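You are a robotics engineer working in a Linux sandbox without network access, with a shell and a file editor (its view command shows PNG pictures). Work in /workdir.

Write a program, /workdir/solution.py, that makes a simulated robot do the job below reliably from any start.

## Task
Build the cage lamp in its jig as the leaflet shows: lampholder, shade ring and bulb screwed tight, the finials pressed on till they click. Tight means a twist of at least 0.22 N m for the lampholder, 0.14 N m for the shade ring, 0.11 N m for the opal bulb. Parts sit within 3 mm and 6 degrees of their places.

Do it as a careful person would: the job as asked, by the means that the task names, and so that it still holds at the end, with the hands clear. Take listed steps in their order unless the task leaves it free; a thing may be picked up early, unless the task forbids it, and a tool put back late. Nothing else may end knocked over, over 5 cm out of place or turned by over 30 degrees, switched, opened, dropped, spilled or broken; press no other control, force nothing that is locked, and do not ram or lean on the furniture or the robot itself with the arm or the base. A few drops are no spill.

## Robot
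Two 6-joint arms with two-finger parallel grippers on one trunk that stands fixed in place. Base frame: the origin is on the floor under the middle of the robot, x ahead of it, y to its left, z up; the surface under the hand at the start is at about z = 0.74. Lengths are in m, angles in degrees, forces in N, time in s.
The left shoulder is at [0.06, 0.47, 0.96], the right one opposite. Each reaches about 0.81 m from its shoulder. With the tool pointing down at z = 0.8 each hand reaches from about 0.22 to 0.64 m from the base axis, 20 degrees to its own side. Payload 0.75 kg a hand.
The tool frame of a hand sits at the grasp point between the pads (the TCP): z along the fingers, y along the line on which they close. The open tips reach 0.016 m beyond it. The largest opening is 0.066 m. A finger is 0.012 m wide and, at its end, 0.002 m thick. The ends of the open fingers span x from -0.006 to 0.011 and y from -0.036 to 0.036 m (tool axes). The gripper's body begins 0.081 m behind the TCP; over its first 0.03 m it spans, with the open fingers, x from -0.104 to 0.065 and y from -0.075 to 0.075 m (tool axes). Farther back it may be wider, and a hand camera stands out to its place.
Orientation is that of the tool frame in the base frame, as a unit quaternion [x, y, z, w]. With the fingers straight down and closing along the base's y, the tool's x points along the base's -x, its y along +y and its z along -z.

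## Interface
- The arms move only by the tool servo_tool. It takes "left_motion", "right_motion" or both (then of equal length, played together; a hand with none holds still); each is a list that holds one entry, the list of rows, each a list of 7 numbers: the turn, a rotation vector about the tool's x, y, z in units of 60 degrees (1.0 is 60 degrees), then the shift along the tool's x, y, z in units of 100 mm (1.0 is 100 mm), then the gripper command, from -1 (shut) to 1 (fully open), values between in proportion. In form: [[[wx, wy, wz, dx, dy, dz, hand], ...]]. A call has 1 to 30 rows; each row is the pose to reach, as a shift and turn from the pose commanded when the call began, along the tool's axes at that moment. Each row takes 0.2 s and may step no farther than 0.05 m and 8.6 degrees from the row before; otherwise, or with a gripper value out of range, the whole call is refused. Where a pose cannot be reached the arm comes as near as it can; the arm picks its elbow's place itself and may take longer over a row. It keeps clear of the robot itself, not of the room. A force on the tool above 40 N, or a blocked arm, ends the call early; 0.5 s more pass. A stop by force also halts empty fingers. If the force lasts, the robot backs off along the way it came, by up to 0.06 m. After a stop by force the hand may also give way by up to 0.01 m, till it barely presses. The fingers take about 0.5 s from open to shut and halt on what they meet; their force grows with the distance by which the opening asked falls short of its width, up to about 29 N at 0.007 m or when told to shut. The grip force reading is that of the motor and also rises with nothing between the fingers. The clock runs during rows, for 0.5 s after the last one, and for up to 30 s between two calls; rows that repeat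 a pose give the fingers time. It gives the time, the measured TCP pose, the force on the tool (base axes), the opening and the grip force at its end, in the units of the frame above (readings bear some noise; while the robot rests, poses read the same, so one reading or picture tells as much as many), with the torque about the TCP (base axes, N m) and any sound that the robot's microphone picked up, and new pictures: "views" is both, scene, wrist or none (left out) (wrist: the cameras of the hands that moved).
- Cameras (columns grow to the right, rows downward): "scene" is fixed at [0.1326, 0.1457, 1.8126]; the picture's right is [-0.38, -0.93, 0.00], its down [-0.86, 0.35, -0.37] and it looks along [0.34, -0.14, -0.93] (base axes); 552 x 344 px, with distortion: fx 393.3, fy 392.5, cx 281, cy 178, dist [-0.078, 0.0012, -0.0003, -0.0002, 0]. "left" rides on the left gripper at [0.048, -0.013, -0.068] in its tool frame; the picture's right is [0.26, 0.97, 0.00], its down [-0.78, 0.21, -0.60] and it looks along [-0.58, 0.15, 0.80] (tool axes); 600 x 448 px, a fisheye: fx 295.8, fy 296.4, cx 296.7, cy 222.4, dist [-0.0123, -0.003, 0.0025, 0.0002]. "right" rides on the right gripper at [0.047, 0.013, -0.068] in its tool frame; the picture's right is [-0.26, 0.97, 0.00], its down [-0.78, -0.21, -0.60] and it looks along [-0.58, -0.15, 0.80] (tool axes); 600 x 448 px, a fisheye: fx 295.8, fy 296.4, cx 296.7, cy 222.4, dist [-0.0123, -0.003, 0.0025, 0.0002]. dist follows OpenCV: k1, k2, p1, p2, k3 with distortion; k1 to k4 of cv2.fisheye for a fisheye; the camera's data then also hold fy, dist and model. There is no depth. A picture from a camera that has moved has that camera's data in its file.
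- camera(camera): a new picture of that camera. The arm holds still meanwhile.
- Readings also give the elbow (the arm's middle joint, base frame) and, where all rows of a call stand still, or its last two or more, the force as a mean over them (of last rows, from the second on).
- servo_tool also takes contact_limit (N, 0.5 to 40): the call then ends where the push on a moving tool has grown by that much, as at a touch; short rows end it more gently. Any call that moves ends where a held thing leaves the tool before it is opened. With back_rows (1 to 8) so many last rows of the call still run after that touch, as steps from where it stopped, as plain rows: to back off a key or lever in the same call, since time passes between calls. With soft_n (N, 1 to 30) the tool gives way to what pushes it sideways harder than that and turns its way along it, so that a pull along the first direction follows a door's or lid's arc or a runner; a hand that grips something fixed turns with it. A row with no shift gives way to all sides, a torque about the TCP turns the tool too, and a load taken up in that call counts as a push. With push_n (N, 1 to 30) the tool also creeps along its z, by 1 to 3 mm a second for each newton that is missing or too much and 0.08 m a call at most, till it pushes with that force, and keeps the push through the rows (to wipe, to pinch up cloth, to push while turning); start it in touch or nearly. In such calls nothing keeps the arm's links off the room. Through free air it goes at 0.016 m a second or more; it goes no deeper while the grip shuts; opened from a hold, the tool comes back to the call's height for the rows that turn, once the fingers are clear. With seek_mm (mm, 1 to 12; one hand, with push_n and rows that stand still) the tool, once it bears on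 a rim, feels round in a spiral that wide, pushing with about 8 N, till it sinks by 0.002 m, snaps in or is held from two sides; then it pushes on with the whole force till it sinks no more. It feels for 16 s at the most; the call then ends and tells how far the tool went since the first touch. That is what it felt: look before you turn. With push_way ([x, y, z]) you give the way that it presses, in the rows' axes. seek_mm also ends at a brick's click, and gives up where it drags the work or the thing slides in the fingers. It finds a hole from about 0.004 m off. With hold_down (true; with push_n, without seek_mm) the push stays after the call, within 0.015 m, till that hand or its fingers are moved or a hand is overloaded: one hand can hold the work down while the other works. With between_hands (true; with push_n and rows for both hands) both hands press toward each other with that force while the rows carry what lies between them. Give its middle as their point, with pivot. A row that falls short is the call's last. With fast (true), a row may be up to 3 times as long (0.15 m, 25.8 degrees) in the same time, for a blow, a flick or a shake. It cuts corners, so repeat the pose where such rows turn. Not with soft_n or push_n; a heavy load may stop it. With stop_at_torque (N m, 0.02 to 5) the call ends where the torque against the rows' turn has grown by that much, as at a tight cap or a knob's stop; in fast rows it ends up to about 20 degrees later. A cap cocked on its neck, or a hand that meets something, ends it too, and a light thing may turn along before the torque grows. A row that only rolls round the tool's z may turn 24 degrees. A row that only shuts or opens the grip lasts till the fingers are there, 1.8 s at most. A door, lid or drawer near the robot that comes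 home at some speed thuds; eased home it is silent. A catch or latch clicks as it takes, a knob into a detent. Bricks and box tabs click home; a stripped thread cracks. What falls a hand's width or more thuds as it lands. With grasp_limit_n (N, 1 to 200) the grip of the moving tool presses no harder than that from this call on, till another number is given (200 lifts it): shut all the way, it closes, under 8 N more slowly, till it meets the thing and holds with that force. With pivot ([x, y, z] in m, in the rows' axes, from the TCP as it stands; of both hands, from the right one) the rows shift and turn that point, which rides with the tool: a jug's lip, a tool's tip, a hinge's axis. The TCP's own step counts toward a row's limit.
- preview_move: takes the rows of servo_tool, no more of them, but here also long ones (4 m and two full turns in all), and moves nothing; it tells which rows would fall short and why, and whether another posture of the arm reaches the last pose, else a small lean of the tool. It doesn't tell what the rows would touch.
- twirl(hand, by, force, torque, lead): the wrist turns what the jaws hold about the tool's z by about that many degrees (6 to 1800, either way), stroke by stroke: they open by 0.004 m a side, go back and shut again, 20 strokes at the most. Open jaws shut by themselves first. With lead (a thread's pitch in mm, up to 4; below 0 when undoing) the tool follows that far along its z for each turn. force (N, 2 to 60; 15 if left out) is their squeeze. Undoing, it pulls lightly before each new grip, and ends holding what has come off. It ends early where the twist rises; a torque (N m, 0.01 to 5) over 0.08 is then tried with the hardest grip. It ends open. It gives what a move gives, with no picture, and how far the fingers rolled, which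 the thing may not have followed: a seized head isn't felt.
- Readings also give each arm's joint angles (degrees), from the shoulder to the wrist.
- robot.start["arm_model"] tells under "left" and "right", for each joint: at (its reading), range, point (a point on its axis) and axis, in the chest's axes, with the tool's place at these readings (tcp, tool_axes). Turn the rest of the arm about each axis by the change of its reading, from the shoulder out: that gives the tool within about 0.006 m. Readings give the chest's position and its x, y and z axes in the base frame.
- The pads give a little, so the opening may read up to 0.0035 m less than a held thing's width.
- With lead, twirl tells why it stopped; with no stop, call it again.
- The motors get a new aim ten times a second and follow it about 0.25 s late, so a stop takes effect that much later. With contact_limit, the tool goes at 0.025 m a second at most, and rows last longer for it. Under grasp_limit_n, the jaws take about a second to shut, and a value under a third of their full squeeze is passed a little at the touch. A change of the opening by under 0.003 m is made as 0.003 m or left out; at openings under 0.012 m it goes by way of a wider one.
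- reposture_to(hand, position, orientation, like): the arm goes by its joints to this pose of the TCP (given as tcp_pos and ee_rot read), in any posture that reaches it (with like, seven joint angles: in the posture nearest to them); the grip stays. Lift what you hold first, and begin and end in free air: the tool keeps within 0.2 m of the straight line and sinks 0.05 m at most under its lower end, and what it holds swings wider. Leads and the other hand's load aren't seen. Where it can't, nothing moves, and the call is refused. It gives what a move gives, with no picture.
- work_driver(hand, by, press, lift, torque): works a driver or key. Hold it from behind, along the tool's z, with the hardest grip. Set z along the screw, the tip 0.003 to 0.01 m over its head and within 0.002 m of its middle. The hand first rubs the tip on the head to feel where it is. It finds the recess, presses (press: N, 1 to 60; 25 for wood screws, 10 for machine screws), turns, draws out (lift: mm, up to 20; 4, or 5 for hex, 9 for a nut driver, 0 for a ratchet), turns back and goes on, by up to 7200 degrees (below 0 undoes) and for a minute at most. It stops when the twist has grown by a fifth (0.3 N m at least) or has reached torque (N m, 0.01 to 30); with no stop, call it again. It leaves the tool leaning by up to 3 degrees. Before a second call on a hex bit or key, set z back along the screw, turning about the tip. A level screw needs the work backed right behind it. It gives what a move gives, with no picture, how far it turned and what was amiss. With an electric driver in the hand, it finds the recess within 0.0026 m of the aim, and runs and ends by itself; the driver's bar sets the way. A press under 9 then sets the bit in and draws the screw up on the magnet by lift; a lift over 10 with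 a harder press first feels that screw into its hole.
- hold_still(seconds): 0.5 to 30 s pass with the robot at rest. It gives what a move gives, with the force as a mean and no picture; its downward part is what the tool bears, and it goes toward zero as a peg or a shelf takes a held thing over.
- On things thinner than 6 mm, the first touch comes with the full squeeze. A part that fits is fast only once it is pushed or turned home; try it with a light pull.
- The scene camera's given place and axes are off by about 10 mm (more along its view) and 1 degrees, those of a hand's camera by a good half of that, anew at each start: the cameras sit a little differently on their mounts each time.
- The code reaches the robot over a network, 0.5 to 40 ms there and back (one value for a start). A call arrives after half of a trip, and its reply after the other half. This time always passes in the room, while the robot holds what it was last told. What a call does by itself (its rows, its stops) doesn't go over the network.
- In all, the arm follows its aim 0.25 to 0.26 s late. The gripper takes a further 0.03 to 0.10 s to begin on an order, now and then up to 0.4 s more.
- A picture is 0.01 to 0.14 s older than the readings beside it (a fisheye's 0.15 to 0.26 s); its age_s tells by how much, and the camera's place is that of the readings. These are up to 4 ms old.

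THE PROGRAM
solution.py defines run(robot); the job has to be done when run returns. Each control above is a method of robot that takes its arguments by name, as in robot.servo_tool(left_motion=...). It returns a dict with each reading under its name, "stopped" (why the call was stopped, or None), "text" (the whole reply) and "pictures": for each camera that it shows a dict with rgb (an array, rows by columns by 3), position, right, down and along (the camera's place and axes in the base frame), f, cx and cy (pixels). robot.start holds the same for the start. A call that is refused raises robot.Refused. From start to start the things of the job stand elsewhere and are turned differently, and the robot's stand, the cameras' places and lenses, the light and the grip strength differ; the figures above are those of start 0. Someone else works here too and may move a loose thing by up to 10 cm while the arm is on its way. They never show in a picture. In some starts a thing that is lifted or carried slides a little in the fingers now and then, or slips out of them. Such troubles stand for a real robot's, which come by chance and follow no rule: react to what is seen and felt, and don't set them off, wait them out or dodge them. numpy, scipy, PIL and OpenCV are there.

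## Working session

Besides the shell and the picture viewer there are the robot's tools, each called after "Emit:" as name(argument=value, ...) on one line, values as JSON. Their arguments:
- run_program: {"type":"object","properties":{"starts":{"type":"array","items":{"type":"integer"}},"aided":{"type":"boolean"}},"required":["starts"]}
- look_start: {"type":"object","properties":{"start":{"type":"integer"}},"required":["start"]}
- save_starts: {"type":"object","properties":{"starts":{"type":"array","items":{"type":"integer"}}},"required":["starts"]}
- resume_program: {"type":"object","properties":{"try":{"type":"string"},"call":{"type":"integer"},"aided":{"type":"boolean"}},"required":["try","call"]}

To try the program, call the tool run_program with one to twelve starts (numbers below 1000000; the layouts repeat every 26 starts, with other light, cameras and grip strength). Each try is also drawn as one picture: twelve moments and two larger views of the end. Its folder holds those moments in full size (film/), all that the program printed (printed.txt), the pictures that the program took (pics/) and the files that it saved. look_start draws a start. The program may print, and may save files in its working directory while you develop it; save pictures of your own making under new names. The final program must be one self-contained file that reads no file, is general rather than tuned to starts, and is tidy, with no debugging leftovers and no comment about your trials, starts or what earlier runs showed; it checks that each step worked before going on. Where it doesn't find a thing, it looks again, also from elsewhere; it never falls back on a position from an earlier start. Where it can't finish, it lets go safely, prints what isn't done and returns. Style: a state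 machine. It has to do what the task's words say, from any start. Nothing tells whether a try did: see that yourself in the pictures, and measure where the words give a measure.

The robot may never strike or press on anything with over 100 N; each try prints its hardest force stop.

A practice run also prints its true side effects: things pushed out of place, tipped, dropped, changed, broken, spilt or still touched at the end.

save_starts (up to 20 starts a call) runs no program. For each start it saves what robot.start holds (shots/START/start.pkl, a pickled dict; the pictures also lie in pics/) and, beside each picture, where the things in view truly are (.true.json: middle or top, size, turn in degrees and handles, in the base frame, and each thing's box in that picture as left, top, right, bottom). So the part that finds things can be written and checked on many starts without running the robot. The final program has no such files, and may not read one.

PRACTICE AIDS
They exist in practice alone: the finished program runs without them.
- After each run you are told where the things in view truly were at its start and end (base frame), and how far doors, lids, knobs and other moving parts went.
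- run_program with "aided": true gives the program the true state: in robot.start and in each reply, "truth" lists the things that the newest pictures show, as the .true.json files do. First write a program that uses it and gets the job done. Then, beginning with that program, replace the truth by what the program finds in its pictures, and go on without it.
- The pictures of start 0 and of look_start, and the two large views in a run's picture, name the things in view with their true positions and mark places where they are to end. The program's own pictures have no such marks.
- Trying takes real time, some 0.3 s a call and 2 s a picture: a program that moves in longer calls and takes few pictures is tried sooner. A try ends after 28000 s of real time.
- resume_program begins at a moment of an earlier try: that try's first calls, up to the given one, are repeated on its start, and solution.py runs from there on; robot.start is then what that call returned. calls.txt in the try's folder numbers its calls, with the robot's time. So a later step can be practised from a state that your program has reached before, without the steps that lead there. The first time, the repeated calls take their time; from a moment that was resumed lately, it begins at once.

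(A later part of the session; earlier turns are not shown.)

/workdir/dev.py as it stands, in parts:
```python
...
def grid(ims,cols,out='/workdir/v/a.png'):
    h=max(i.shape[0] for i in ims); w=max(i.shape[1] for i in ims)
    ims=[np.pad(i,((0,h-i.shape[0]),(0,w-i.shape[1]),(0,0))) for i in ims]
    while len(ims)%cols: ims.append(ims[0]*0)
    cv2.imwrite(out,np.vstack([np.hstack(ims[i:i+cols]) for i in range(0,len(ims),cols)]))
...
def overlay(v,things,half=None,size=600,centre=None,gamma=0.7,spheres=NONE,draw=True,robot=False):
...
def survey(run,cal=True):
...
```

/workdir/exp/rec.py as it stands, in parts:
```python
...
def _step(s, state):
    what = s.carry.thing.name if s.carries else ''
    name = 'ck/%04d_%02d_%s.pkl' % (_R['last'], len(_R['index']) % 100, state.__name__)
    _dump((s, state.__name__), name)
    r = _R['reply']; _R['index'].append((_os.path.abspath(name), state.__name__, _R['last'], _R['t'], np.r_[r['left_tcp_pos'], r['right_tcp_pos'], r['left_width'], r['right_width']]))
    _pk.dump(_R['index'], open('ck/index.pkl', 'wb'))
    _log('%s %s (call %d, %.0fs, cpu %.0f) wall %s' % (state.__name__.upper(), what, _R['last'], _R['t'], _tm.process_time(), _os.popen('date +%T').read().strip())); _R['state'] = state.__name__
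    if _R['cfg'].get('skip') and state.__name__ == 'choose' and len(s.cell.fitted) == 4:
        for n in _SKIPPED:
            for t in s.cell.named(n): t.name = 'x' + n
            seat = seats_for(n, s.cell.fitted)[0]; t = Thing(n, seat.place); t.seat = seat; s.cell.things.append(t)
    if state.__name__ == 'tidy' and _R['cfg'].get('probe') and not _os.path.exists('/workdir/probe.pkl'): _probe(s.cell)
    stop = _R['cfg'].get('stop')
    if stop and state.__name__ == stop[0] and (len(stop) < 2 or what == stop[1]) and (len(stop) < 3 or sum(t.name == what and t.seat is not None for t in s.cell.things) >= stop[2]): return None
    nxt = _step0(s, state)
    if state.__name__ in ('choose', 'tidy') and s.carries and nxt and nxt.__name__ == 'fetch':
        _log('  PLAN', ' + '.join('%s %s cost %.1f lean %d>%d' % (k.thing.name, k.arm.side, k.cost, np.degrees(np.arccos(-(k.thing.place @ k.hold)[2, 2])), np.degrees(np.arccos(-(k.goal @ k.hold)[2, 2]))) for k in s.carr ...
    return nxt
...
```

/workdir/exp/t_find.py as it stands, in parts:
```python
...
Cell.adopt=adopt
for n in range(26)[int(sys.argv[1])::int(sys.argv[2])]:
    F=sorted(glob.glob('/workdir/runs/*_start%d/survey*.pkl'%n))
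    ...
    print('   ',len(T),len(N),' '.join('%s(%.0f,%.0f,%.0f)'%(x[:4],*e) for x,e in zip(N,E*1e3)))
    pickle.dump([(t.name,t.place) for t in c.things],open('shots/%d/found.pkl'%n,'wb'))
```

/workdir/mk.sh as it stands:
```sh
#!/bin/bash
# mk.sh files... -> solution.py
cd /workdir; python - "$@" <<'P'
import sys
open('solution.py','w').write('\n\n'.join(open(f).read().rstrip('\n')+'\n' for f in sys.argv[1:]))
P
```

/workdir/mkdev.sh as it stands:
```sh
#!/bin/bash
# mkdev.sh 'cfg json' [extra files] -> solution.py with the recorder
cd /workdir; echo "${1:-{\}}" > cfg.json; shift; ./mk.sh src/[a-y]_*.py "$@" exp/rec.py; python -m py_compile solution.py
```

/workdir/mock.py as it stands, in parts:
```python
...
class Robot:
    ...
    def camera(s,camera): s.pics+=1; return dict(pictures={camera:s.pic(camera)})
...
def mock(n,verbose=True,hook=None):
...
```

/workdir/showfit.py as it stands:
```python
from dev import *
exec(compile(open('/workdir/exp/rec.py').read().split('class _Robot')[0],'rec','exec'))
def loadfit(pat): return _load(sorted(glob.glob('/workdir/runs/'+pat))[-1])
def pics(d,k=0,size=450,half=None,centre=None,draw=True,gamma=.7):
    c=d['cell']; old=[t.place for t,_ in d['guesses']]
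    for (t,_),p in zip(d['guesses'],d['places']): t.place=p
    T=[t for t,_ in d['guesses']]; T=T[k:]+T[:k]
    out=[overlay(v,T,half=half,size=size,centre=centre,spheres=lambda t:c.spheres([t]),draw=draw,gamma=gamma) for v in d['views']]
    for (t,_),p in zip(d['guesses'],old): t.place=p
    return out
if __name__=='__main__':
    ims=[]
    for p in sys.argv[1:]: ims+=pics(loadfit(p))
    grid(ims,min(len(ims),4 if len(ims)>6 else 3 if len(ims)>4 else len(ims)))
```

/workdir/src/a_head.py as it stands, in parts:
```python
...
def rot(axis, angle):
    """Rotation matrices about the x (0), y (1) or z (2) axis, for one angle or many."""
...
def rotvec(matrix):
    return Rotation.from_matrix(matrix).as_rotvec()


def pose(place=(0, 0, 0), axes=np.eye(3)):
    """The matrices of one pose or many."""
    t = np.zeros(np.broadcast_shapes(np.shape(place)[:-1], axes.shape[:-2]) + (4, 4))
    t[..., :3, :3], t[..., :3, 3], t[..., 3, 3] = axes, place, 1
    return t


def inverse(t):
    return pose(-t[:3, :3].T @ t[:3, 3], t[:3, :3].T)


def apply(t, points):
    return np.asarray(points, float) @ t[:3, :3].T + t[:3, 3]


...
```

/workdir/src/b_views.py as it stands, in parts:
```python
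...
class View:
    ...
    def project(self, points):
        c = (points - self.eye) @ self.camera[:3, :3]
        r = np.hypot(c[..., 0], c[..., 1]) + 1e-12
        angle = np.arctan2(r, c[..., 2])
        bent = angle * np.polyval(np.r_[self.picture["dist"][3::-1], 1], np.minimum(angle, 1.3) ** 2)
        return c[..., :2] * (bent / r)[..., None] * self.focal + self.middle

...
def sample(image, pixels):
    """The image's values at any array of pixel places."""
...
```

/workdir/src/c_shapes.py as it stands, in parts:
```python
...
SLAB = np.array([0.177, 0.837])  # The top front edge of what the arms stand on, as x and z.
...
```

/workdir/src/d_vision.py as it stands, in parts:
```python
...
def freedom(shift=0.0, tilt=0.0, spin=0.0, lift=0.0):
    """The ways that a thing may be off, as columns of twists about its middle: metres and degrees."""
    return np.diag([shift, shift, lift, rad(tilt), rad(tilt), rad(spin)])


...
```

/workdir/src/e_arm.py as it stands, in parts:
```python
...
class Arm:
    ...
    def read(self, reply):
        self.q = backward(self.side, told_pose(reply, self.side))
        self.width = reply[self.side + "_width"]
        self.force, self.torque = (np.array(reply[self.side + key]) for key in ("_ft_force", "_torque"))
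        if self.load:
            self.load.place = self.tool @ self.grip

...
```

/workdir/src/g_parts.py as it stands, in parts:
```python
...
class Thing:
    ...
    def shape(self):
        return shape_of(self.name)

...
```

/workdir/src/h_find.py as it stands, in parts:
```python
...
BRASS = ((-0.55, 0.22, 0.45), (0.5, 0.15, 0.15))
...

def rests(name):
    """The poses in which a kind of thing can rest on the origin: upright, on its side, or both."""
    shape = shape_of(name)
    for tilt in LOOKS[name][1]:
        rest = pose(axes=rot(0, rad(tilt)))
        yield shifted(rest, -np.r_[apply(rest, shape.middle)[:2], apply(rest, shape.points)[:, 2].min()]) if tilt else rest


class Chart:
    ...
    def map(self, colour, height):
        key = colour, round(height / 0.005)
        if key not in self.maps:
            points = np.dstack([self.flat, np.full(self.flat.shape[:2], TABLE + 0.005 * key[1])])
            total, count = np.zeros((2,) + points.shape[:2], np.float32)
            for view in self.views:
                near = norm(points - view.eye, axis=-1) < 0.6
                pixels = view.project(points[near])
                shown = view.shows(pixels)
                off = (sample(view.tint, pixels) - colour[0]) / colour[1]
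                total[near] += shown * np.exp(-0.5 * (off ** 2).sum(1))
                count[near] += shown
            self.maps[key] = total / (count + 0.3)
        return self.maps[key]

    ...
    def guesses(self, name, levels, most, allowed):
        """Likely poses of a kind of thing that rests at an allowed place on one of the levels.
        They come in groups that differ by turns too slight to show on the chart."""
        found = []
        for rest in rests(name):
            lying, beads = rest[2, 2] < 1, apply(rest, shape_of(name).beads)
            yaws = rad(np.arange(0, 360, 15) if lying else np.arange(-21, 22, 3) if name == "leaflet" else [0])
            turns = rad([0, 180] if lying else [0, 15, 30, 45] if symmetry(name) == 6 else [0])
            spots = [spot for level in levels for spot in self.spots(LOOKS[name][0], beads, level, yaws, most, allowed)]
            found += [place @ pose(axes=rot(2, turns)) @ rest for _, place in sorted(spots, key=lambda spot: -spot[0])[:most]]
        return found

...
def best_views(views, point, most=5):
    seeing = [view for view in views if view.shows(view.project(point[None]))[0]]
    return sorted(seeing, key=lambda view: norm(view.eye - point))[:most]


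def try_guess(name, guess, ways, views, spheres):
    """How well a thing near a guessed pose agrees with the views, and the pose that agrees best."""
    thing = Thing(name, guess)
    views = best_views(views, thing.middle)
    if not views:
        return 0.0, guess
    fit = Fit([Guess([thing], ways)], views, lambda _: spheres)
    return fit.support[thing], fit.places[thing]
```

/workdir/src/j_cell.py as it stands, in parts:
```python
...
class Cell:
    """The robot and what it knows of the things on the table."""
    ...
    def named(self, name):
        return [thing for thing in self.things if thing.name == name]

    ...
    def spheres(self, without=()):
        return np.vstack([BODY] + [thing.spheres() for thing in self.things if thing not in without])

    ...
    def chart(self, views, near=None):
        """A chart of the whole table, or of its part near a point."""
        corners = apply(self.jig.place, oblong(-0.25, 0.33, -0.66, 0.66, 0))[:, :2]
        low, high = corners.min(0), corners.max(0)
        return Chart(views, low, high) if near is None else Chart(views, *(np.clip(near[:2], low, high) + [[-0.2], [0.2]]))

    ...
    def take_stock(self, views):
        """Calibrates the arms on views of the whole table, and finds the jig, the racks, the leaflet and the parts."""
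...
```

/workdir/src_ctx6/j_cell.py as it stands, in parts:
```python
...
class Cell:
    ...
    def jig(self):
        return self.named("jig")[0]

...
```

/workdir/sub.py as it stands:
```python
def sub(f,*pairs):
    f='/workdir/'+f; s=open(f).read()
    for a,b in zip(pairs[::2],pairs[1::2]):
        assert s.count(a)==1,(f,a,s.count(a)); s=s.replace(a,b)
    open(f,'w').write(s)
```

View /workdir/v/a.png

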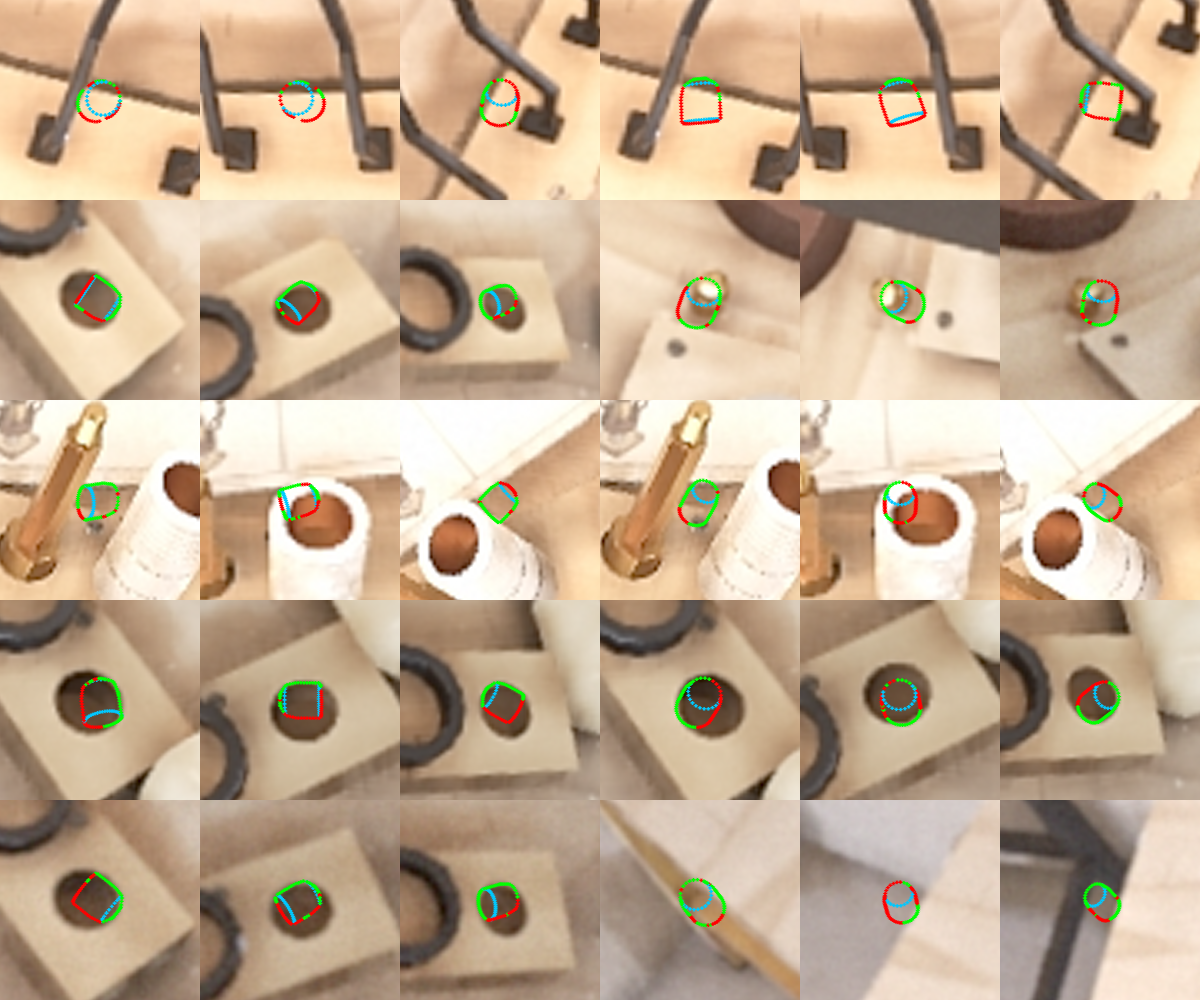

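```bash
cd /workdir && export OMP_NUM_THREADS=1 && python - <<'P'
from sub import sub
sub('src/h_find.py',
'''                off = (sample(view.tint, pixels) - colour[0]) / colour[1]
                total[near] += shown * np.exp(-0.5 * (off ** 2).sum(1))
''','''                total[near] += shown * likeness(view, pixels, colour)
''',
'''def rests(name):''','''def likeness(view, pixels, colour):
    return np.exp(-0.5 * (((sample(view.tint, pixels) - colour[0]) / colour[1]) ** 2).sum(-1))


def rests(name):''',
'''    return fit.support[thing], fit.places[thing]''','''    support, place = fit.support[thing], fit.places[thing]
    if name == "finial":  # So small an outline fits many a speck.
        support *= min(1, np.mean([likeness(view, view.project(apply(place, thing.shape.beads)), BRASS) for view in views]) / 0.45)
    return support, place''')
from dev import *
for n in range(24):
    T=dict(pickle.load(open('shots/%d/found.pkl'%n,'rb')))
    if 'leaflet' in T: t=inverse(T['jig'])@T['leaflet']; print(n,t[:3,3]*1e3,np.degrees(rotvec(t[:3,:3])))
f,V=survey(19,False); c=Cell.__new__(Cell); c.arms=f.arms; c.things=[]; c.look_round=lambda p:[]; c.take_stock(V)
L=c.named('leaflet')[0]; print(inverse(c.jig.place)@L.place)
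grid([overlay(v,[L],size=450,half=300,centre=v.eye+v.camera[:3,2]) for v in best_views(V,L.middle,6)],3)
P
```

```text
0 [ 201.16 -275.73   -0.17] [ 0.06 -0.13 -2.77]
1 [ 213.26 -326.15   -0.34] [-0.03 -0.25 -3.86]
2 [ 225.52 -352.44   -0.31] [ 0.02 -0.23 -3.98]
3 [ 244.63 -264.83   -0.26] [-0.07 -0.19  2.55]
4 [ 208.2  -351.13    0.09] [0.03 0.07 0.7 ]
5 [ 179.55 -297.03   -0.47] [ 0.15 -0.36 -2.76]
6 [ 197.92 -308.18   -0.73] [ 0.14 -0.55 -2.14]
7 [ 242.71 -357.42   -0.95] [-0.06 -0.71  2.53]
8 [ 232.69 -311.01   -0.48] [-0.04 -0.36 -1.09]
9 [ 232.26 -254.28   -0.32] [ 0.16 -0.23  4.19]
10 [ 235.71 -208.83   -0.51] [ 0.04 -0.38  0.33]
11 [ 209.2  -286.31   -0.79] [-0.17 -0.59 -5.49]
12 [ 244.02 -311.82   -0.49] [-0.08 -0.37 -4.25]
13 [ 200.13 -200.07   -0.66] [ 0.   -0.49 -4.4 ]
14 [ 187.18 -187.32   -0.31] [-0.03 -0.23 -0.18]
15 [ 190.   -320.12   -0.4 ] [ 0.09 -0.3  -0.18]
16 [ 236.72 -360.25   -0.27] [ 0.07 -0.2   3.18]
17 [ 222.3  -299.58   -0.2 ] [ 0.03 -0.15  0.02]
18 [ 252.79 -322.08   -0.24] [-0.03 -0.18 -0.73]
20 [ 190.09 -285.55   -0.59] [ 0.15 -0.44  3.43]
21 [ 202.38 -373.86   -0.26] [ 0.02 -0.2  -1.35]
22 [ 212.88 -238.77   -0.25] [ 0.01 -0.19 -2.13]
23 [ 240.39 -203.87   -0.36] [-0.05 -0.27  3.89]
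[[ 0.98 -0.2  -0.    0.16]
 [ 0.2   0.98  0.   -0.21]
 [ 0.   -0.    1.   -0.  ]
 [ 0.    0.    0.    1.  ]]
```

View /workdir/v/a.png

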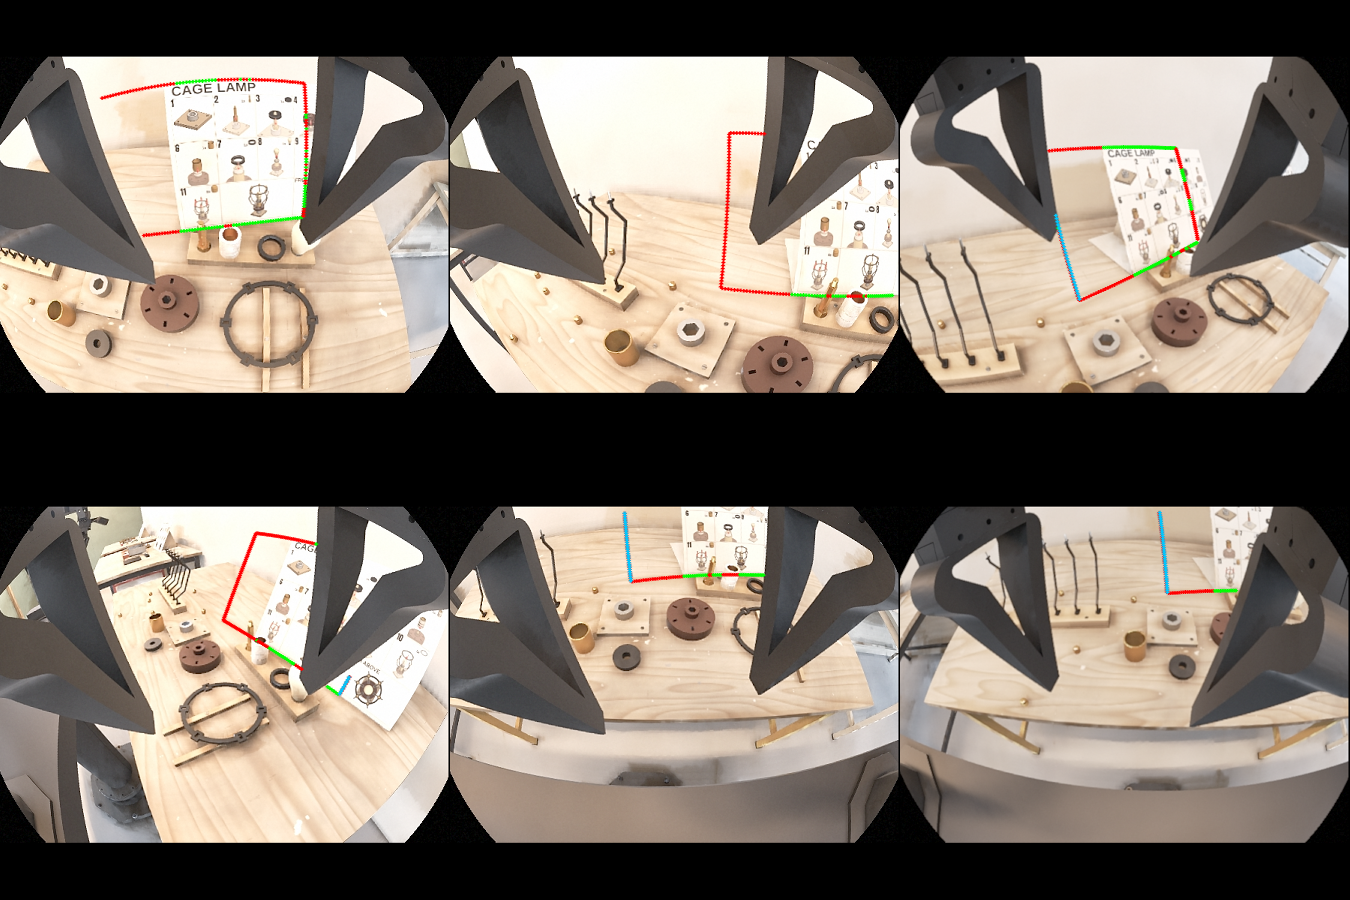

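```bash
cd /workdir && export OMP_NUM_THREADS=1 && python - <<'P'
from dev import *
f,V=survey(19,False); c=Cell.__new__(Cell); c.arms=f.arms; c.things=[]; c.look_round=lambda p:[]; c.take_stock(V)
L=c.named('leaflet')[0]; c.things.remove(L); ch=c.chart(V)
for g in ch.guesses('leaflet',[0],2,any):
    t=inverse(c.jig.place)@g[0]; print('guess',t[:3,3],np.degrees(rotvec(t[:3,:3])))
    for dy in np.arange(-.2,.21,.04):
        t0=time.time(); s,p=try_guess('leaflet',g[0]@pose((0,dy,0)),freedom(.012,1,2),V,c.spheres()); t=inverse(c.jig.place)@p; print('%.2f %.2f'%(dy,s),t[:3,3]*1e3,np.degrees(rotvec(t[:3,:3])),'%.2f'%(time.time()-t0))
P
```

```text
guess [ 0.14 -0.15  0.  ] [0.   0.   6.64]
-0.20 0.74 [ 190.64 -345.91   -0.33] [-0.02 -0.25 11.63] 0.08
-0.16 0.73 [ 190.86 -345.85   -0.28] [ 0.04 -0.2  11.62] 0.10
-0.12 0.33 [ 178.59 -286.     -0.11] [-2.77 -0.42  8.84] 0.10
-0.08 0.30 [ 165.71 -218.7    -0.01] [-1.41 -0.16  9.86] 0.10
-0.04 0.31 [ 162.85 -205.61   -0.06] [-0.3  -0.08 11.16] 0.09
0.00 0.25 [ 162.3  -176.1    -0.45] [-0.86 -0.4   7.17] 0.09
0.04 0.26 [150.78 -91.4   -0.73] [ 0.38 -0.53  7.95] 0.08
0.08 0.23 [146.47 -75.13   0.58] [-0.21  0.42  7.14] 0.09
0.12 0.14 [117.66 -33.13   0.53] [-0.96  0.32  7.09] 0.10
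0.16 0.18 [133.01  27.85   0.81] [0.06 0.6  6.68] 0.09
0.20 0.21 [133.48  26.94   1.01] [0.38 0.77 6.76] 0.08
guess [ 0.14 -0.19  0.  ] [0.   0.   9.64]
-0.20 0.74 [ 190.7  -345.98   -0.33] [-0.02 -0.25 11.64] 0.08
-0.16 0.74 [ 191.59 -346.03   -0.19] [-0.02 -0.15 11.64] 0.09
-0.12 0.73 [ 190.89 -345.85   -0.28] [ 0.04 -0.21 11.63] 0.10
-0.08 0.37 [ 177.3  -280.43    0.04] [-0.11  0.02 11.4 ] 0.10
-0.04 0.33 [ 169.42 -237.85   -0.15] [-0.12 -0.13 11.42] 0.13
0.00 0.32 [ 163.29 -207.79   -0.12] [-0.06 -0.09 11.47] 0.11
0.04 0.28 [ 146.52 -134.94    0.29] [-0.26  0.19 12.02] 0.10
0.08 0.24 [150.69 -91.24  -1.1 ] [ 0.56 -0.79  7.99] 0.11
0.12 0.23 [135.32 -83.13  -0.45] [-0.17 -0.36 12.37] 0.10
0.16 0.18 [123.04 -27.88  -1.24] [ 1.   -0.84 14.03] 0.10
0.20 0.19 [107.72  22.24   0.53] [-0.13  0.38 13.6 ] 0.10
```

```bash
cd /workdir && export OMP_NUM_THREADS=1 && python - <<'P'
from sub import sub
sub('src/h_find.py',
'They come in groups that differ by turns too slight to show on the chart."""','They come in groups that differ by turns or slides that hardly show on the chart."""',
'''            spots = [spot for level''','''            slides = np.outer(np.arange(-0.24, 0.25, 0.04) if name == "leaflet" else [0], (0, 1, 0))
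            spots = [spot for level''',
'place @ pose(axes=rot(2, turns)) @ rest','place @ pose(slides, rot(2, turns)) @ rest')
s=open('exp/t_find.py').read().replace('for n in range(26)[int(sys.argv[1])::int(sys.argv[2])]:','for n in map(int,sys.argv[1:]):'); open('exp/t_find.py','w').write(s)
P
python exp/t_find.py 19 20 | cut -c1-420
cat > exp/pm.sh <<'P'
#!/bin/bash
# mock on many layouts, two at a time
cd /workdir; export OMP_NUM_THREADS=1; mkdir -p v/mock; for n in "$@"; do echo $n; done | xargs -P 2 -I{} sh -c 'timeout 900 python mock.py {} > v/mock/{}.txt 2>&1'; for n in "$@"; do cat v/mock/$n.txt; done
P
chmod +x exp/pm.sh; timeout 550 exp/pm.sh 11 12 5 20 | cut -c1-900
```

```text
19 17s 23 jig 0.79 0.35 0.28 0.27 0.23 | leaflet 0.71 0.71 | rib 0.86 0.85 0.85 0.82 0.81 0.82 | cord grip 0.63 | bulb 0.66 | hub 0.92 | hoop 0.75 0.16 | collar 0.92 0.18 0.14 | shade ring 0.92 0.40 | sleeve 0.72 0.36L 0.20L 0.16 0.13 0.14L | lampholder 0.83 0.41L 0.28 0.23 0.12L | finial 0.90 0.88 0.88 0.85 0.80 0.76 0.84L 0.83L 0.82L 0.75L 0.72L 0.63L 0.42L 0.34 0.13L 0.05 0.04 0.04L 0.03 0.02L
    16 16 cord(-1,0,-0) coll(0,-0,0) hub(0,0,0) slee(-0,1,-0) rib(-1,-1,-2) rib(-1,-1,-1) rib(-1,-1,-1) rib(-1,-0,-1) rib(-1,-0,-2) rib(-1,-0,-1) hoop(0,1,0) lamp(-0,0,0) shad(-0,0,-0) bulb(-0,1,1) fini(0,-1,0) fini(-0,-0,0)
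20 16s 23 jig 0.79 0.28 0.24 0.23 0.23 | leaflet 0.78 0.78 | rib 0.85 0.87 0.87 0.84 0.78 0.79 | cord grip 0.58 | bulb 0.19 | hub 0.78 | hoop 0.70 | collar 0.94 0.28 0.20 | shade ring 0.75 0.27 0.23 | sleeve 0.59 0.42L 0.36L 0.30 0.26 0.25L | bulb 0.71L 0.41L 0.11L | lampholder 0.82 0.39L 0.33L 0.32L 0.22 0.21 | finial 0.89 0.87 0.86 0.81 0.79 0.71 0.83L 0.79L 0.78L 0.76L 0.75L 0.68L 0.15L 0.10L 0.08 0.08 0.01L 0.01 
    16 16 cord(-0,-1,-0) coll(-1,1,0) hub(-0,1,0) slee(1,-0,-0) rib(-1,0,-0) rib(-1,0,-0) rib(-1,0,-1) rib(-1,0,-1) rib(-1,0,-1) rib(-1,0,-1) hoop(1,2,2) lamp(-0,-0,0) shad(0,-0,-0) bulb(1,-0,-0) fini(0,-0,0) fini(0,0,0)
The lamp is built.
11 [ 0.42 -0.1 ] cpu 90 sim 872 calls 316 pics 105  fini:r1.3(0>0)* cord:r0.2(12>12) coll:r0.7(23>23) hub:r0.0(0>0) lamp:r0.0(0>0) slee:r0.6(0>0) shad:r0.1(0>0) bulb:r1.7(35>48) rib:l1.2(52>51) [bring 5s] rib:l0.8(62>47)+r0.8(33>36) [fetch 14s] rib:l0.9(45>24)+r0.9(2>0) rib:l1.0(62>47)+r1.0(33>36) rib:l0.7(33>17)+r0.7(14>12) [align 5s] rib:l0.9(62>26)+r0.9(9>12) hoop:r0.1(0>0) [bring 9s] fini:r0.5(12>12) fini:l1.2(23>23) fini:r1.2(12>12) fini:r1.9(23>23) fini:l3.3(48>48) fini:l1.5(36>36)
   routes 89, 49s, slow: 5s/0.022/-1/0.0 5s/0.022/-1/0.0 5s/0.022/-1/0.0 4s/0.008/2/1.2 4s/0.022/-1/0.0 2s/0.022/3/1.7 9s/0.022/3/1.3 3s/0.022/3/1.8
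The lamp is built.
12 [ 0.42 -0.05] cpu 93 sim 903 calls 328 pics 103  coll:r0.9(23>23)* fini:l0.5(0>0)* fini:r1.0(23>23)* cord:r0.4(23>23) coll:r0.3(12>12) hub:r0.1(12>12) lamp:r0.0(12>12) slee:r0.8(36>36) shad:r0.2(12>12) bulb:r2.1(16>72) rib:l0.7(62>47)+r0.7(33>36) rib:l3.7(45>48) rib:l1.2(52>51) rib:l0.9(45>24)+r0.9(2>0) rib:l2.5(14>12) [fetch 4s] rib:l0.9(33>17)+r0.9(14>12) [choose 4s] hoop:r0.2(0>0) [bring 9s] fini:r0.9(23>23) fini:r1.0(36>36) fini:r1.0(12>12) fini:l0.6(23>23) fini:l1.2(36>36) fini:r2.8(36>36) [fetch 17s]
   routes 95, 50s, slow: 4s/0.022/-1/0.0 9s/0.022/3/1.3 2s/0.022/3/2.0 3s/0.022/3/1.3 4s/0.022/-1/0.0 5s/0.022/-1/0.0 5s/0.008/-1/0.0 4s/0.002/3/1.5 3s/0.022/3/2.0
The lamp is built.
5 [0.42 0.01] cpu 77 sim 904 calls 323 pics 102  fini:r5.3(48>48)* fini:r1.5(23>23)* cord:r0.8(35>36) coll:l0.6(12>12) hub:l0.1(11>12) lamp:r0.3(23>23) slee:r0.9(36>36) shad:r0.7(23>23) bulb:r0.7(34>48) rib:l1.3(52>51) rib:l1.8(62>47)+r1.8(45>48) [fetch 8s] rib:l1.4(52>51) [bring 15s] rib:l2.2(33>36) rib:l0.9(73>31)+r0.9(14>12) rib:l1.3(57>27)+r1.3(14>12) [choose 4s] hoop:r1.1(11>12) fini:r0.7(12>12) fini:l0.6(23>23) fini:l1.6(36>36) fini:l0.7(12>12) fini:l1.4(36>36) fini:l1.5(36>36)
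   routes 92, 42s, slow: 4s/0.022/-1/0.0 4s/0.022/-1/0.0 2s/0.022/3/1.2 5s/0.022/-1/0.0 6s/0.008/-1/0.0 4s/0.002/3/1.2 2s/0.022/3/1.7 3s/0.022/3/1.7
/workdir/mock.py:58: RuntimeWarning: invalid value encountered in arccos
  return '%s%.1f(%d>%d)'%(k.arm.side[0],k.cost,np.degrees(np.arccos(-a[2,2])),np.degrees(np.arccos(-b[2,2])))
Traceback (most recent call last):
  File "/workdir/mock.py", line 66, in <module>
    for n in sys.argv[1:]: mock(int(n))
                           ~~~~^^^^^^^^
  File "/workdir/mock.py", line 59, in mock
    line+=' %s:%s%s'%(job.carry.thing.name[:4],'+'.join(d(k) for k in job.carries),'' if job.carries[-1].seat.base else '*')
                                               ~~~~~~~~^^^^^^^^^^^^^^^^^^^^^^^^^^^
  File "/workdir/mock.py", line 59, in <genexpr>
    line+=' %s:%s%s'%(job.carry.thing.name[:4],'+'.join(d(k) for k in job.carries),'' if job.carries[-1].seat.base else '*')
                                                        ~^^^
  File "/workdir/mock.py", line 58, in d
    return '%s%.1f(%d>%d)'%(k.arm.side[0],k.cost,np.degrees(np.arccos(-a[2,2])),np.degrees(np.arccos(-b[2,2])))
           ~~~~~~~~~~~~~~~^~~~~~~~~~~~~~~~~~~~~~~~~~~~~~~~~~~~~~~~~~~~~~~~~~~~~~~~~~~~~~~~~~~~~~~~~~~~~~~~~~~~~
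ValueError: cannot convert float NaN to integer
```

```bash
cd /workdir && export OMP_NUM_THREADS=1 && python - <<'P'
from sub import sub
sub('mock.py',"np.arccos(-a[2,2])),np.degrees(np.arccos(-b[2,2]))","np.arccos(-.99999*a[2,2])),np.degrees(np.arccos(-.99999*b[2,2]))")
sub('exp/rec.py',"np.arccos(-(k.thing.place @ k.hold)[2, 2])","np.arccos(-.99999*(k.thing.place @ k.hold)[2, 2])","np.arccos(-(k.goal @ k.hold)[2, 2])","np.arccos(-.99999*(k.goal @ k.hold)[2, 2])")
P
./mkdev.sh '{"skip":1,"extra":["hoop","finial"]}'
(nohup nice -n 19 sh -c 'for n in 20 9 21 7 19 6 1 13 14 15 17 18 22 8 3 16 23 10 2 4 0; do OMP_NUM_THREADS=1 timeout 1200 python mock.py $n > v/mock/$n.txt 2>&1; done' >/dev/null 2>&1 &)
```

```text
(no output)
```

Emit:
run_program(starts=[0,11,17,21])

```text
start 0: the program ran to its end; ended at 668 s after 276 calls; force stops 0; side effects: none; picture: runs/016_start0/film.png
truly, at the start (base frame, m): cord grip middle [0.575, -0.245, 0.793], turned -90.0 degrees; lamp collar middle [0.352, -0.149, 0.748], turned -90.0 degrees; slotted hub middle [0.595, -0.029, 0.76], turned -97.0 degrees; brass sleeve middle [0.465, -0.171, 0.765], turned 20.0 degrees; cage rib middle [0.523, 0.365, 0.847], turned 0.0 degrees; cage rib middle [0.523, 0.315, 0.847], turned 0.0 degrees; cage rib middle [0.523, 0.265, 0.847], turned 0.0 degrees; cage rib middle [0.523, 0.215, 0.847], turned 0.0 degrees; cage rib middle [0.523, 0.165, 0.847], turned 0.0 degrees; cage rib middle [0.523, 0.115, 0.847], turned 0.0 degrees; cage hoop middle [0.436, -0.397, 0.754], turned -88.0 degrees; lampholder middle [0.574, -0.31, 0.792], turned -89.0 degrees; shade ring middle [0.574, -0.382, 0.77], turned -95.0 degrees; opal bulb middle [0.284, -0.355, 0.762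], turned 76.0 degrees; brass finial middle [0.34, 0.111, 0.748], turned 136.0 degrees; brass finial middle [0.465, 0.426, 0.748], turned 118.0 degrees
truly, at the end (base frame, m): cord grip middle [0.47, -0.05, 0.801], turned 30.0 degrees; slotted hub middle [0.47, -0.05, 0.818], turned -151.0 degrees; brass sleeve middle [0.465, -0.171, 0.765], turned 20.0 degrees; cage rib middle [0.469, -0.12, 0.905], turned -91.0 degrees; cage rib middle [0.532, -0.016, 0.905], turned 29.0 degrees; cage rib middle [0.472, 0.02, 0.906], turned 89.0 degrees; cage rib middle [0.409, -0.085, 0.905], turned -151.0 degrees; cage rib middle [0.541, -0.227, 0.744], turned 175.0 degrees; cage rib middle [0.53, -0.086, 0.905], turned -31.0 degrees; cage hoop middle [0.436, -0.397, 0.754], turned -88.0 degrees; lampholder middle [0.574, -0.31, 0.792], turned -89.0 degrees; shade ring middle [0.574, -0.382, 0.77], turned -95.0 degrees; opal bulb middle [0.284, -0.355, 0.762], turned 76.0 degrees; brass finial middle [0.34, 0.111, 0.748], turned 136.0 degrees; brass finial middle [0.465, 0.426, 0.748], turned 118.0 degrees; brass finial middle [0.377, 0.376, 0.748], turned -61.0 degrees
verify: the rib is not on its seat
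insert: the rib did not go all the way down
choose: no way was found to carry the rib
choose: no way was found to carry the rib
choose: no way was found to carry the rib
choose: no way was found to carry the rib
choose: no way was found to carry the rib
choose: no way was found to carry the rib
choose: no way was found to carry the rib
choose: no way was found to carry the rib
Not fitted: 1 x rib, 1 x hoop, 6 x finial
ended at call 276 time 668 fitted 12

start 11: the program ran to its end; ended at 334 s after 120 calls; force stops 0; side effects: none; picture: runs/016_start11/film.png
truly, at the start (base frame, m): cord grip middle [0.525, -0.295, 0.793], turned -90.0 degrees; lamp collar middle [0.248, -0.233, 0.748], turned -122.0 degrees; slotted hub middle [0.426, -0.279, 0.76], turned -95.0 degrees; brass sleeve middle [0.526, -0.178, 0.765], turned -97.0 degrees; cage rib middle [0.473, 0.315, 0.847], turned 0.0 degrees; cage rib middle [0.473, 0.265, 0.847], turned 0.0 degrees; cage rib middle [0.473, 0.215, 0.847], turned 0.0 degrees; cage rib middle [0.473, 0.165, 0.847], turned 0.0 degrees; cage rib middle [0.473, 0.115, 0.847], turned 0.0 degrees; cage rib middle [0.473, 0.065, 0.847], turned 0.0 degrees; cage hoop middle [0.338, -0.448, 0.754], turned -95.0 degrees; lampholder middle [0.536, -0.345, 0.792], turned -90.0 degrees; shade ring middle [0.525, -0.425, 0.77], turned -90.0 degrees; opal bulb middle [0.51, -0.563, 0.762], turned 127.0 degrees; brass finial middle [0.544, 0.345, 0.748], turned -121.0 degrees; brass finial middle [0.342, -0.015, 0.748], turned 174.0 degrees
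truly, at the end (base frame, m): cord grip middle [0.42, -0.1, 0.801], turned 150.0 degrees; slotted hub middle [0.42, -0.1, 0.818], turned -30.0 degrees; brass sleeve middle [0.526, -0.178, 0.765], turned -97.0 degrees; cage rib middle [0.473, 0.315, 0.847], turned 0.0 degrees; cage rib middle [0.473, 0.265, 0.847], turned 0.0 degrees; cage rib middle [0.473, 0.215, 0.847], turned 0.0 degrees; cage rib middle [0.473, 0.165, 0.847], turned 0.0 degrees; cage rib middle [0.473, 0.115, 0.847], turned 0.0 degrees; cage rib middle [0.473, 0.065, 0.847], turned 0.0 degrees; cage hoop middle [0.338, -0.448, 0.754], turned -95.0 degrees; lampholder middle [0.536, -0.345, 0.792], turned -90.0 degrees; shade ring middle [0.525, -0.425, 0.77], turned -90.0 degrees; opal bulb middle [0.51, -0.563, 0.762], turned 127.0 degrees; brass finial middle [0.544, 0.345, 0.748], turned -121.0 degrees; brass finial middle [0.342, -0.015, 0.748], turned 174.0 degrees; brass finial middle [0.291, 0.061, 0.748], turned -58.0 degrees
fetch: the hub is not where it was
fetch: no path was found for the right arm
fetch: no path was found for the right arm
fetch: no path was found for the right arm
fetch: no path was found for the right arm
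fetch: no path was found for the right arm
fetch: no path was found for the right arm
fetch: no path was found for the right arm
fetch: no path was found for the right arm
Not fitted: 6 x rib, 1 x hoop, 6 x finial
ended at call 120 time 334 fitted 7

start 17: the program ran to its end; ended at 449 s after 183 calls; force stops 0; side effects: cl rib3 is still touched; picture: runs/016_start17/film.png
truly, at the start (base frame, m): cord grip middle [0.575, -0.145, 0.793], turned -90.0 degrees; lamp collar middle [0.388, 0.022, 0.748], turned -163.0 degrees; slotted hub middle [0.488, -0.096, 0.76], turned -87.0 degrees; brass sleeve middle [0.295, -0.141, 0.765], turned -110.0 degrees; cage rib middle [0.523, 0.465, 0.847], turned 0.0 degrees; cage rib middle [0.523, 0.415, 0.847], turned 0.0 degrees; cage rib middle [0.523, 0.365, 0.847], turned 0.0 degrees; cage rib middle [0.523, 0.315, 0.847], turned 0.0 degrees; cage rib middle [0.523, 0.265, 0.847], turned 0.0 degrees; cage rib middle [0.523, 0.215, 0.847], turned 0.0 degrees; cage hoop middle [0.401, -0.332, 0.754], turned -92.0 degrees; lampholder middle [0.573, -0.198, 0.792], turned -91.0 degrees; shade ring middle [0.575, -0.275, 0.77], turned -90.0 degrees; opal bulb middle [0.627, -0.431, 0.762], turned 48.0 degrees; brass finial middle [0.337, 0.344, 0.748], turned 9.0 degrees; brass finial middle [0.338, 0.183, 0.748], turned 178.0 degrees
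truly, at the end (base frame, m): cord grip middle [0.47, 0.05, 0.801], turned -30.0 degrees; slotted hub middle [0.47, 0.05, 0.818], turned -31.0 degrees; brass sleeve middle [0.295, -0.141, 0.765], turned -110.0 degrees; cage rib middle [0.471, 0.121, 0.905], turned 89.0 degrees; cage rib middle [0.523, 0.415, 0.847], turned 0.0 degrees; cage rib middle [0.523, 0.365, 0.847], turned 0.0 degrees; cage rib middle [0.317, 0.403, 1.028], turned 160.0 degrees; cage rib middle [0.591, 0.109, 0.779], turned 142.0 degrees; cage rib middle [0.523, 0.215, 0.847], turned 0.0 degrees; cage hoop middle [0.401, -0.332, 0.754], turned -92.0 degrees; lampholder middle [0.573, -0.198, 0.792], turned -91.0 degrees; shade ring middle [0.575, -0.275, 0.77], turned -90.0 degrees; opal bulb middle [0.627, -0.431, 0.762], turned 48.0 degrees; brass finial middle [0.337, 0.344, 0.748], turned 9.0 degrees; brass finial middle [0.279, -0.03, 0.748], turned 73.0 degrees; brass finial middle [0.592, 0.439, 0.748], turned 98.0 degrees
insert: the left arm cannot reach a pose
verify: the rib is not on its seat
insert: the left arm cannot reach a pose
bring: the left arm cannot reach a pose
bring: the left arm cannot reach a pose
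bring: the left arm cannot reach a pose
bring: the left arm cannot reach a pose
bring: the left arm cannot reach a pose
bring: the left arm cannot reach a pose
bring: the left arm cannot reach a pose
bring: the left arm cannot reach a pose
Not fitted: 5 x rib, 1 x hoop, 6 x finial
ended at call 183 time 449 fitted 8

start 21: the program ran to its end; ended at 328 s after 124 calls; force stops 0; side effects: none; picture: runs/016_start21/film.png
truly, at the start (base frame, m): cord grip middle [0.625, -0.195, 0.793], turned -90.0 degrees; lamp collar middle [0.497, -0.109, 0.748], turned 131.0 degrees; slotted hub middle [0.649, -0.04, 0.76], turned 105.0 degrees; brass sleeve middle [0.376, -0.143, 0.765], turned 140.0 degrees; cage rib middle [0.573, 0.415, 0.847], turned 0.0 degrees; cage rib middle [0.573, 0.365, 0.847], turned 0.0 degrees; cage rib middle [0.573, 0.315, 0.847], turned 0.0 degrees; cage rib middle [0.573, 0.265, 0.847], turned 0.0 degrees; cage rib middle [0.573, 0.215, 0.847], turned 0.0 degrees; cage rib middle [0.573, 0.165, 0.847], turned 0.0 degrees; cage hoop middle [0.48, -0.354, 0.754], turned -89.0 degrees; lampholder middle [0.626, -0.245, 0.792], turned -95.0 degrees; shade ring middle [0.623, -0.337, 0.77], turned -89.0 degrees; opal bulb middle [0.627, -0.437, 0.762], turned 172.0 degrees; brass finial middle [0.417, 0.231, 0.748], turned -35.0 degrees; brass finial middle [0.451, 0.358, 0.748], turned -44.0 degrees
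truly, at the end (base frame, m): cord grip middle [0.52, 0.0, 0.801], turned -30.0 degrees; slotted hub middle [0.52, 0.0, 0.818], turned 149.0 degrees; brass sleeve middle [0.376, -0.143, 0.765], turned 140.0 degrees; cage rib middle [0.521, 0.071, 0.905], turned 89.0 degrees; cage rib middle [0.573, 0.365, 0.847], turned 0.0 degrees; cage rib middle [0.573, 0.315, 0.847], turned 0.0 degrees; cage rib middle [0.573, 0.265, 0.847], turned 0.0 degrees; cage rib middle [0.573, 0.215, 0.847], turned 0.0 degrees; cage rib middle [0.573, 0.165, 0.847], turned 0.0 degrees; cage hoop middle [0.48, -0.354, 0.754], turned -89.0 degrees; lampholder middle [0.626, -0.245, 0.792], turned -95.0 degrees; shade ring middle [0.623, -0.337, 0.77], turned -89.0 degrees; opal bulb middle [0.627, -0.437, 0.762], turned 172.0 degrees; brass finial middle [0.417, 0.231, 0.748], turned -35.0 degrees; brass finial middle [0.451, 0.358, 0.748], turned -44.0 degrees; brass finial middle [0.396, 0.052, 0.748], turned -156.0 degrees
choose: no way was found to carry the rib
choose: no way was found to carry the rib
choose: no way was found to carry the rib
choose: no way was found to carry the rib
choose: no way was found to carry the rib
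choose: no way was found to carry the rib
choose: no way was found to carry the rib
choose: no way was found to carry the rib
Not fitted: 5 x rib, 1 x hoop, 6 x finial
ended at call 124 time 328 fitted 8
```

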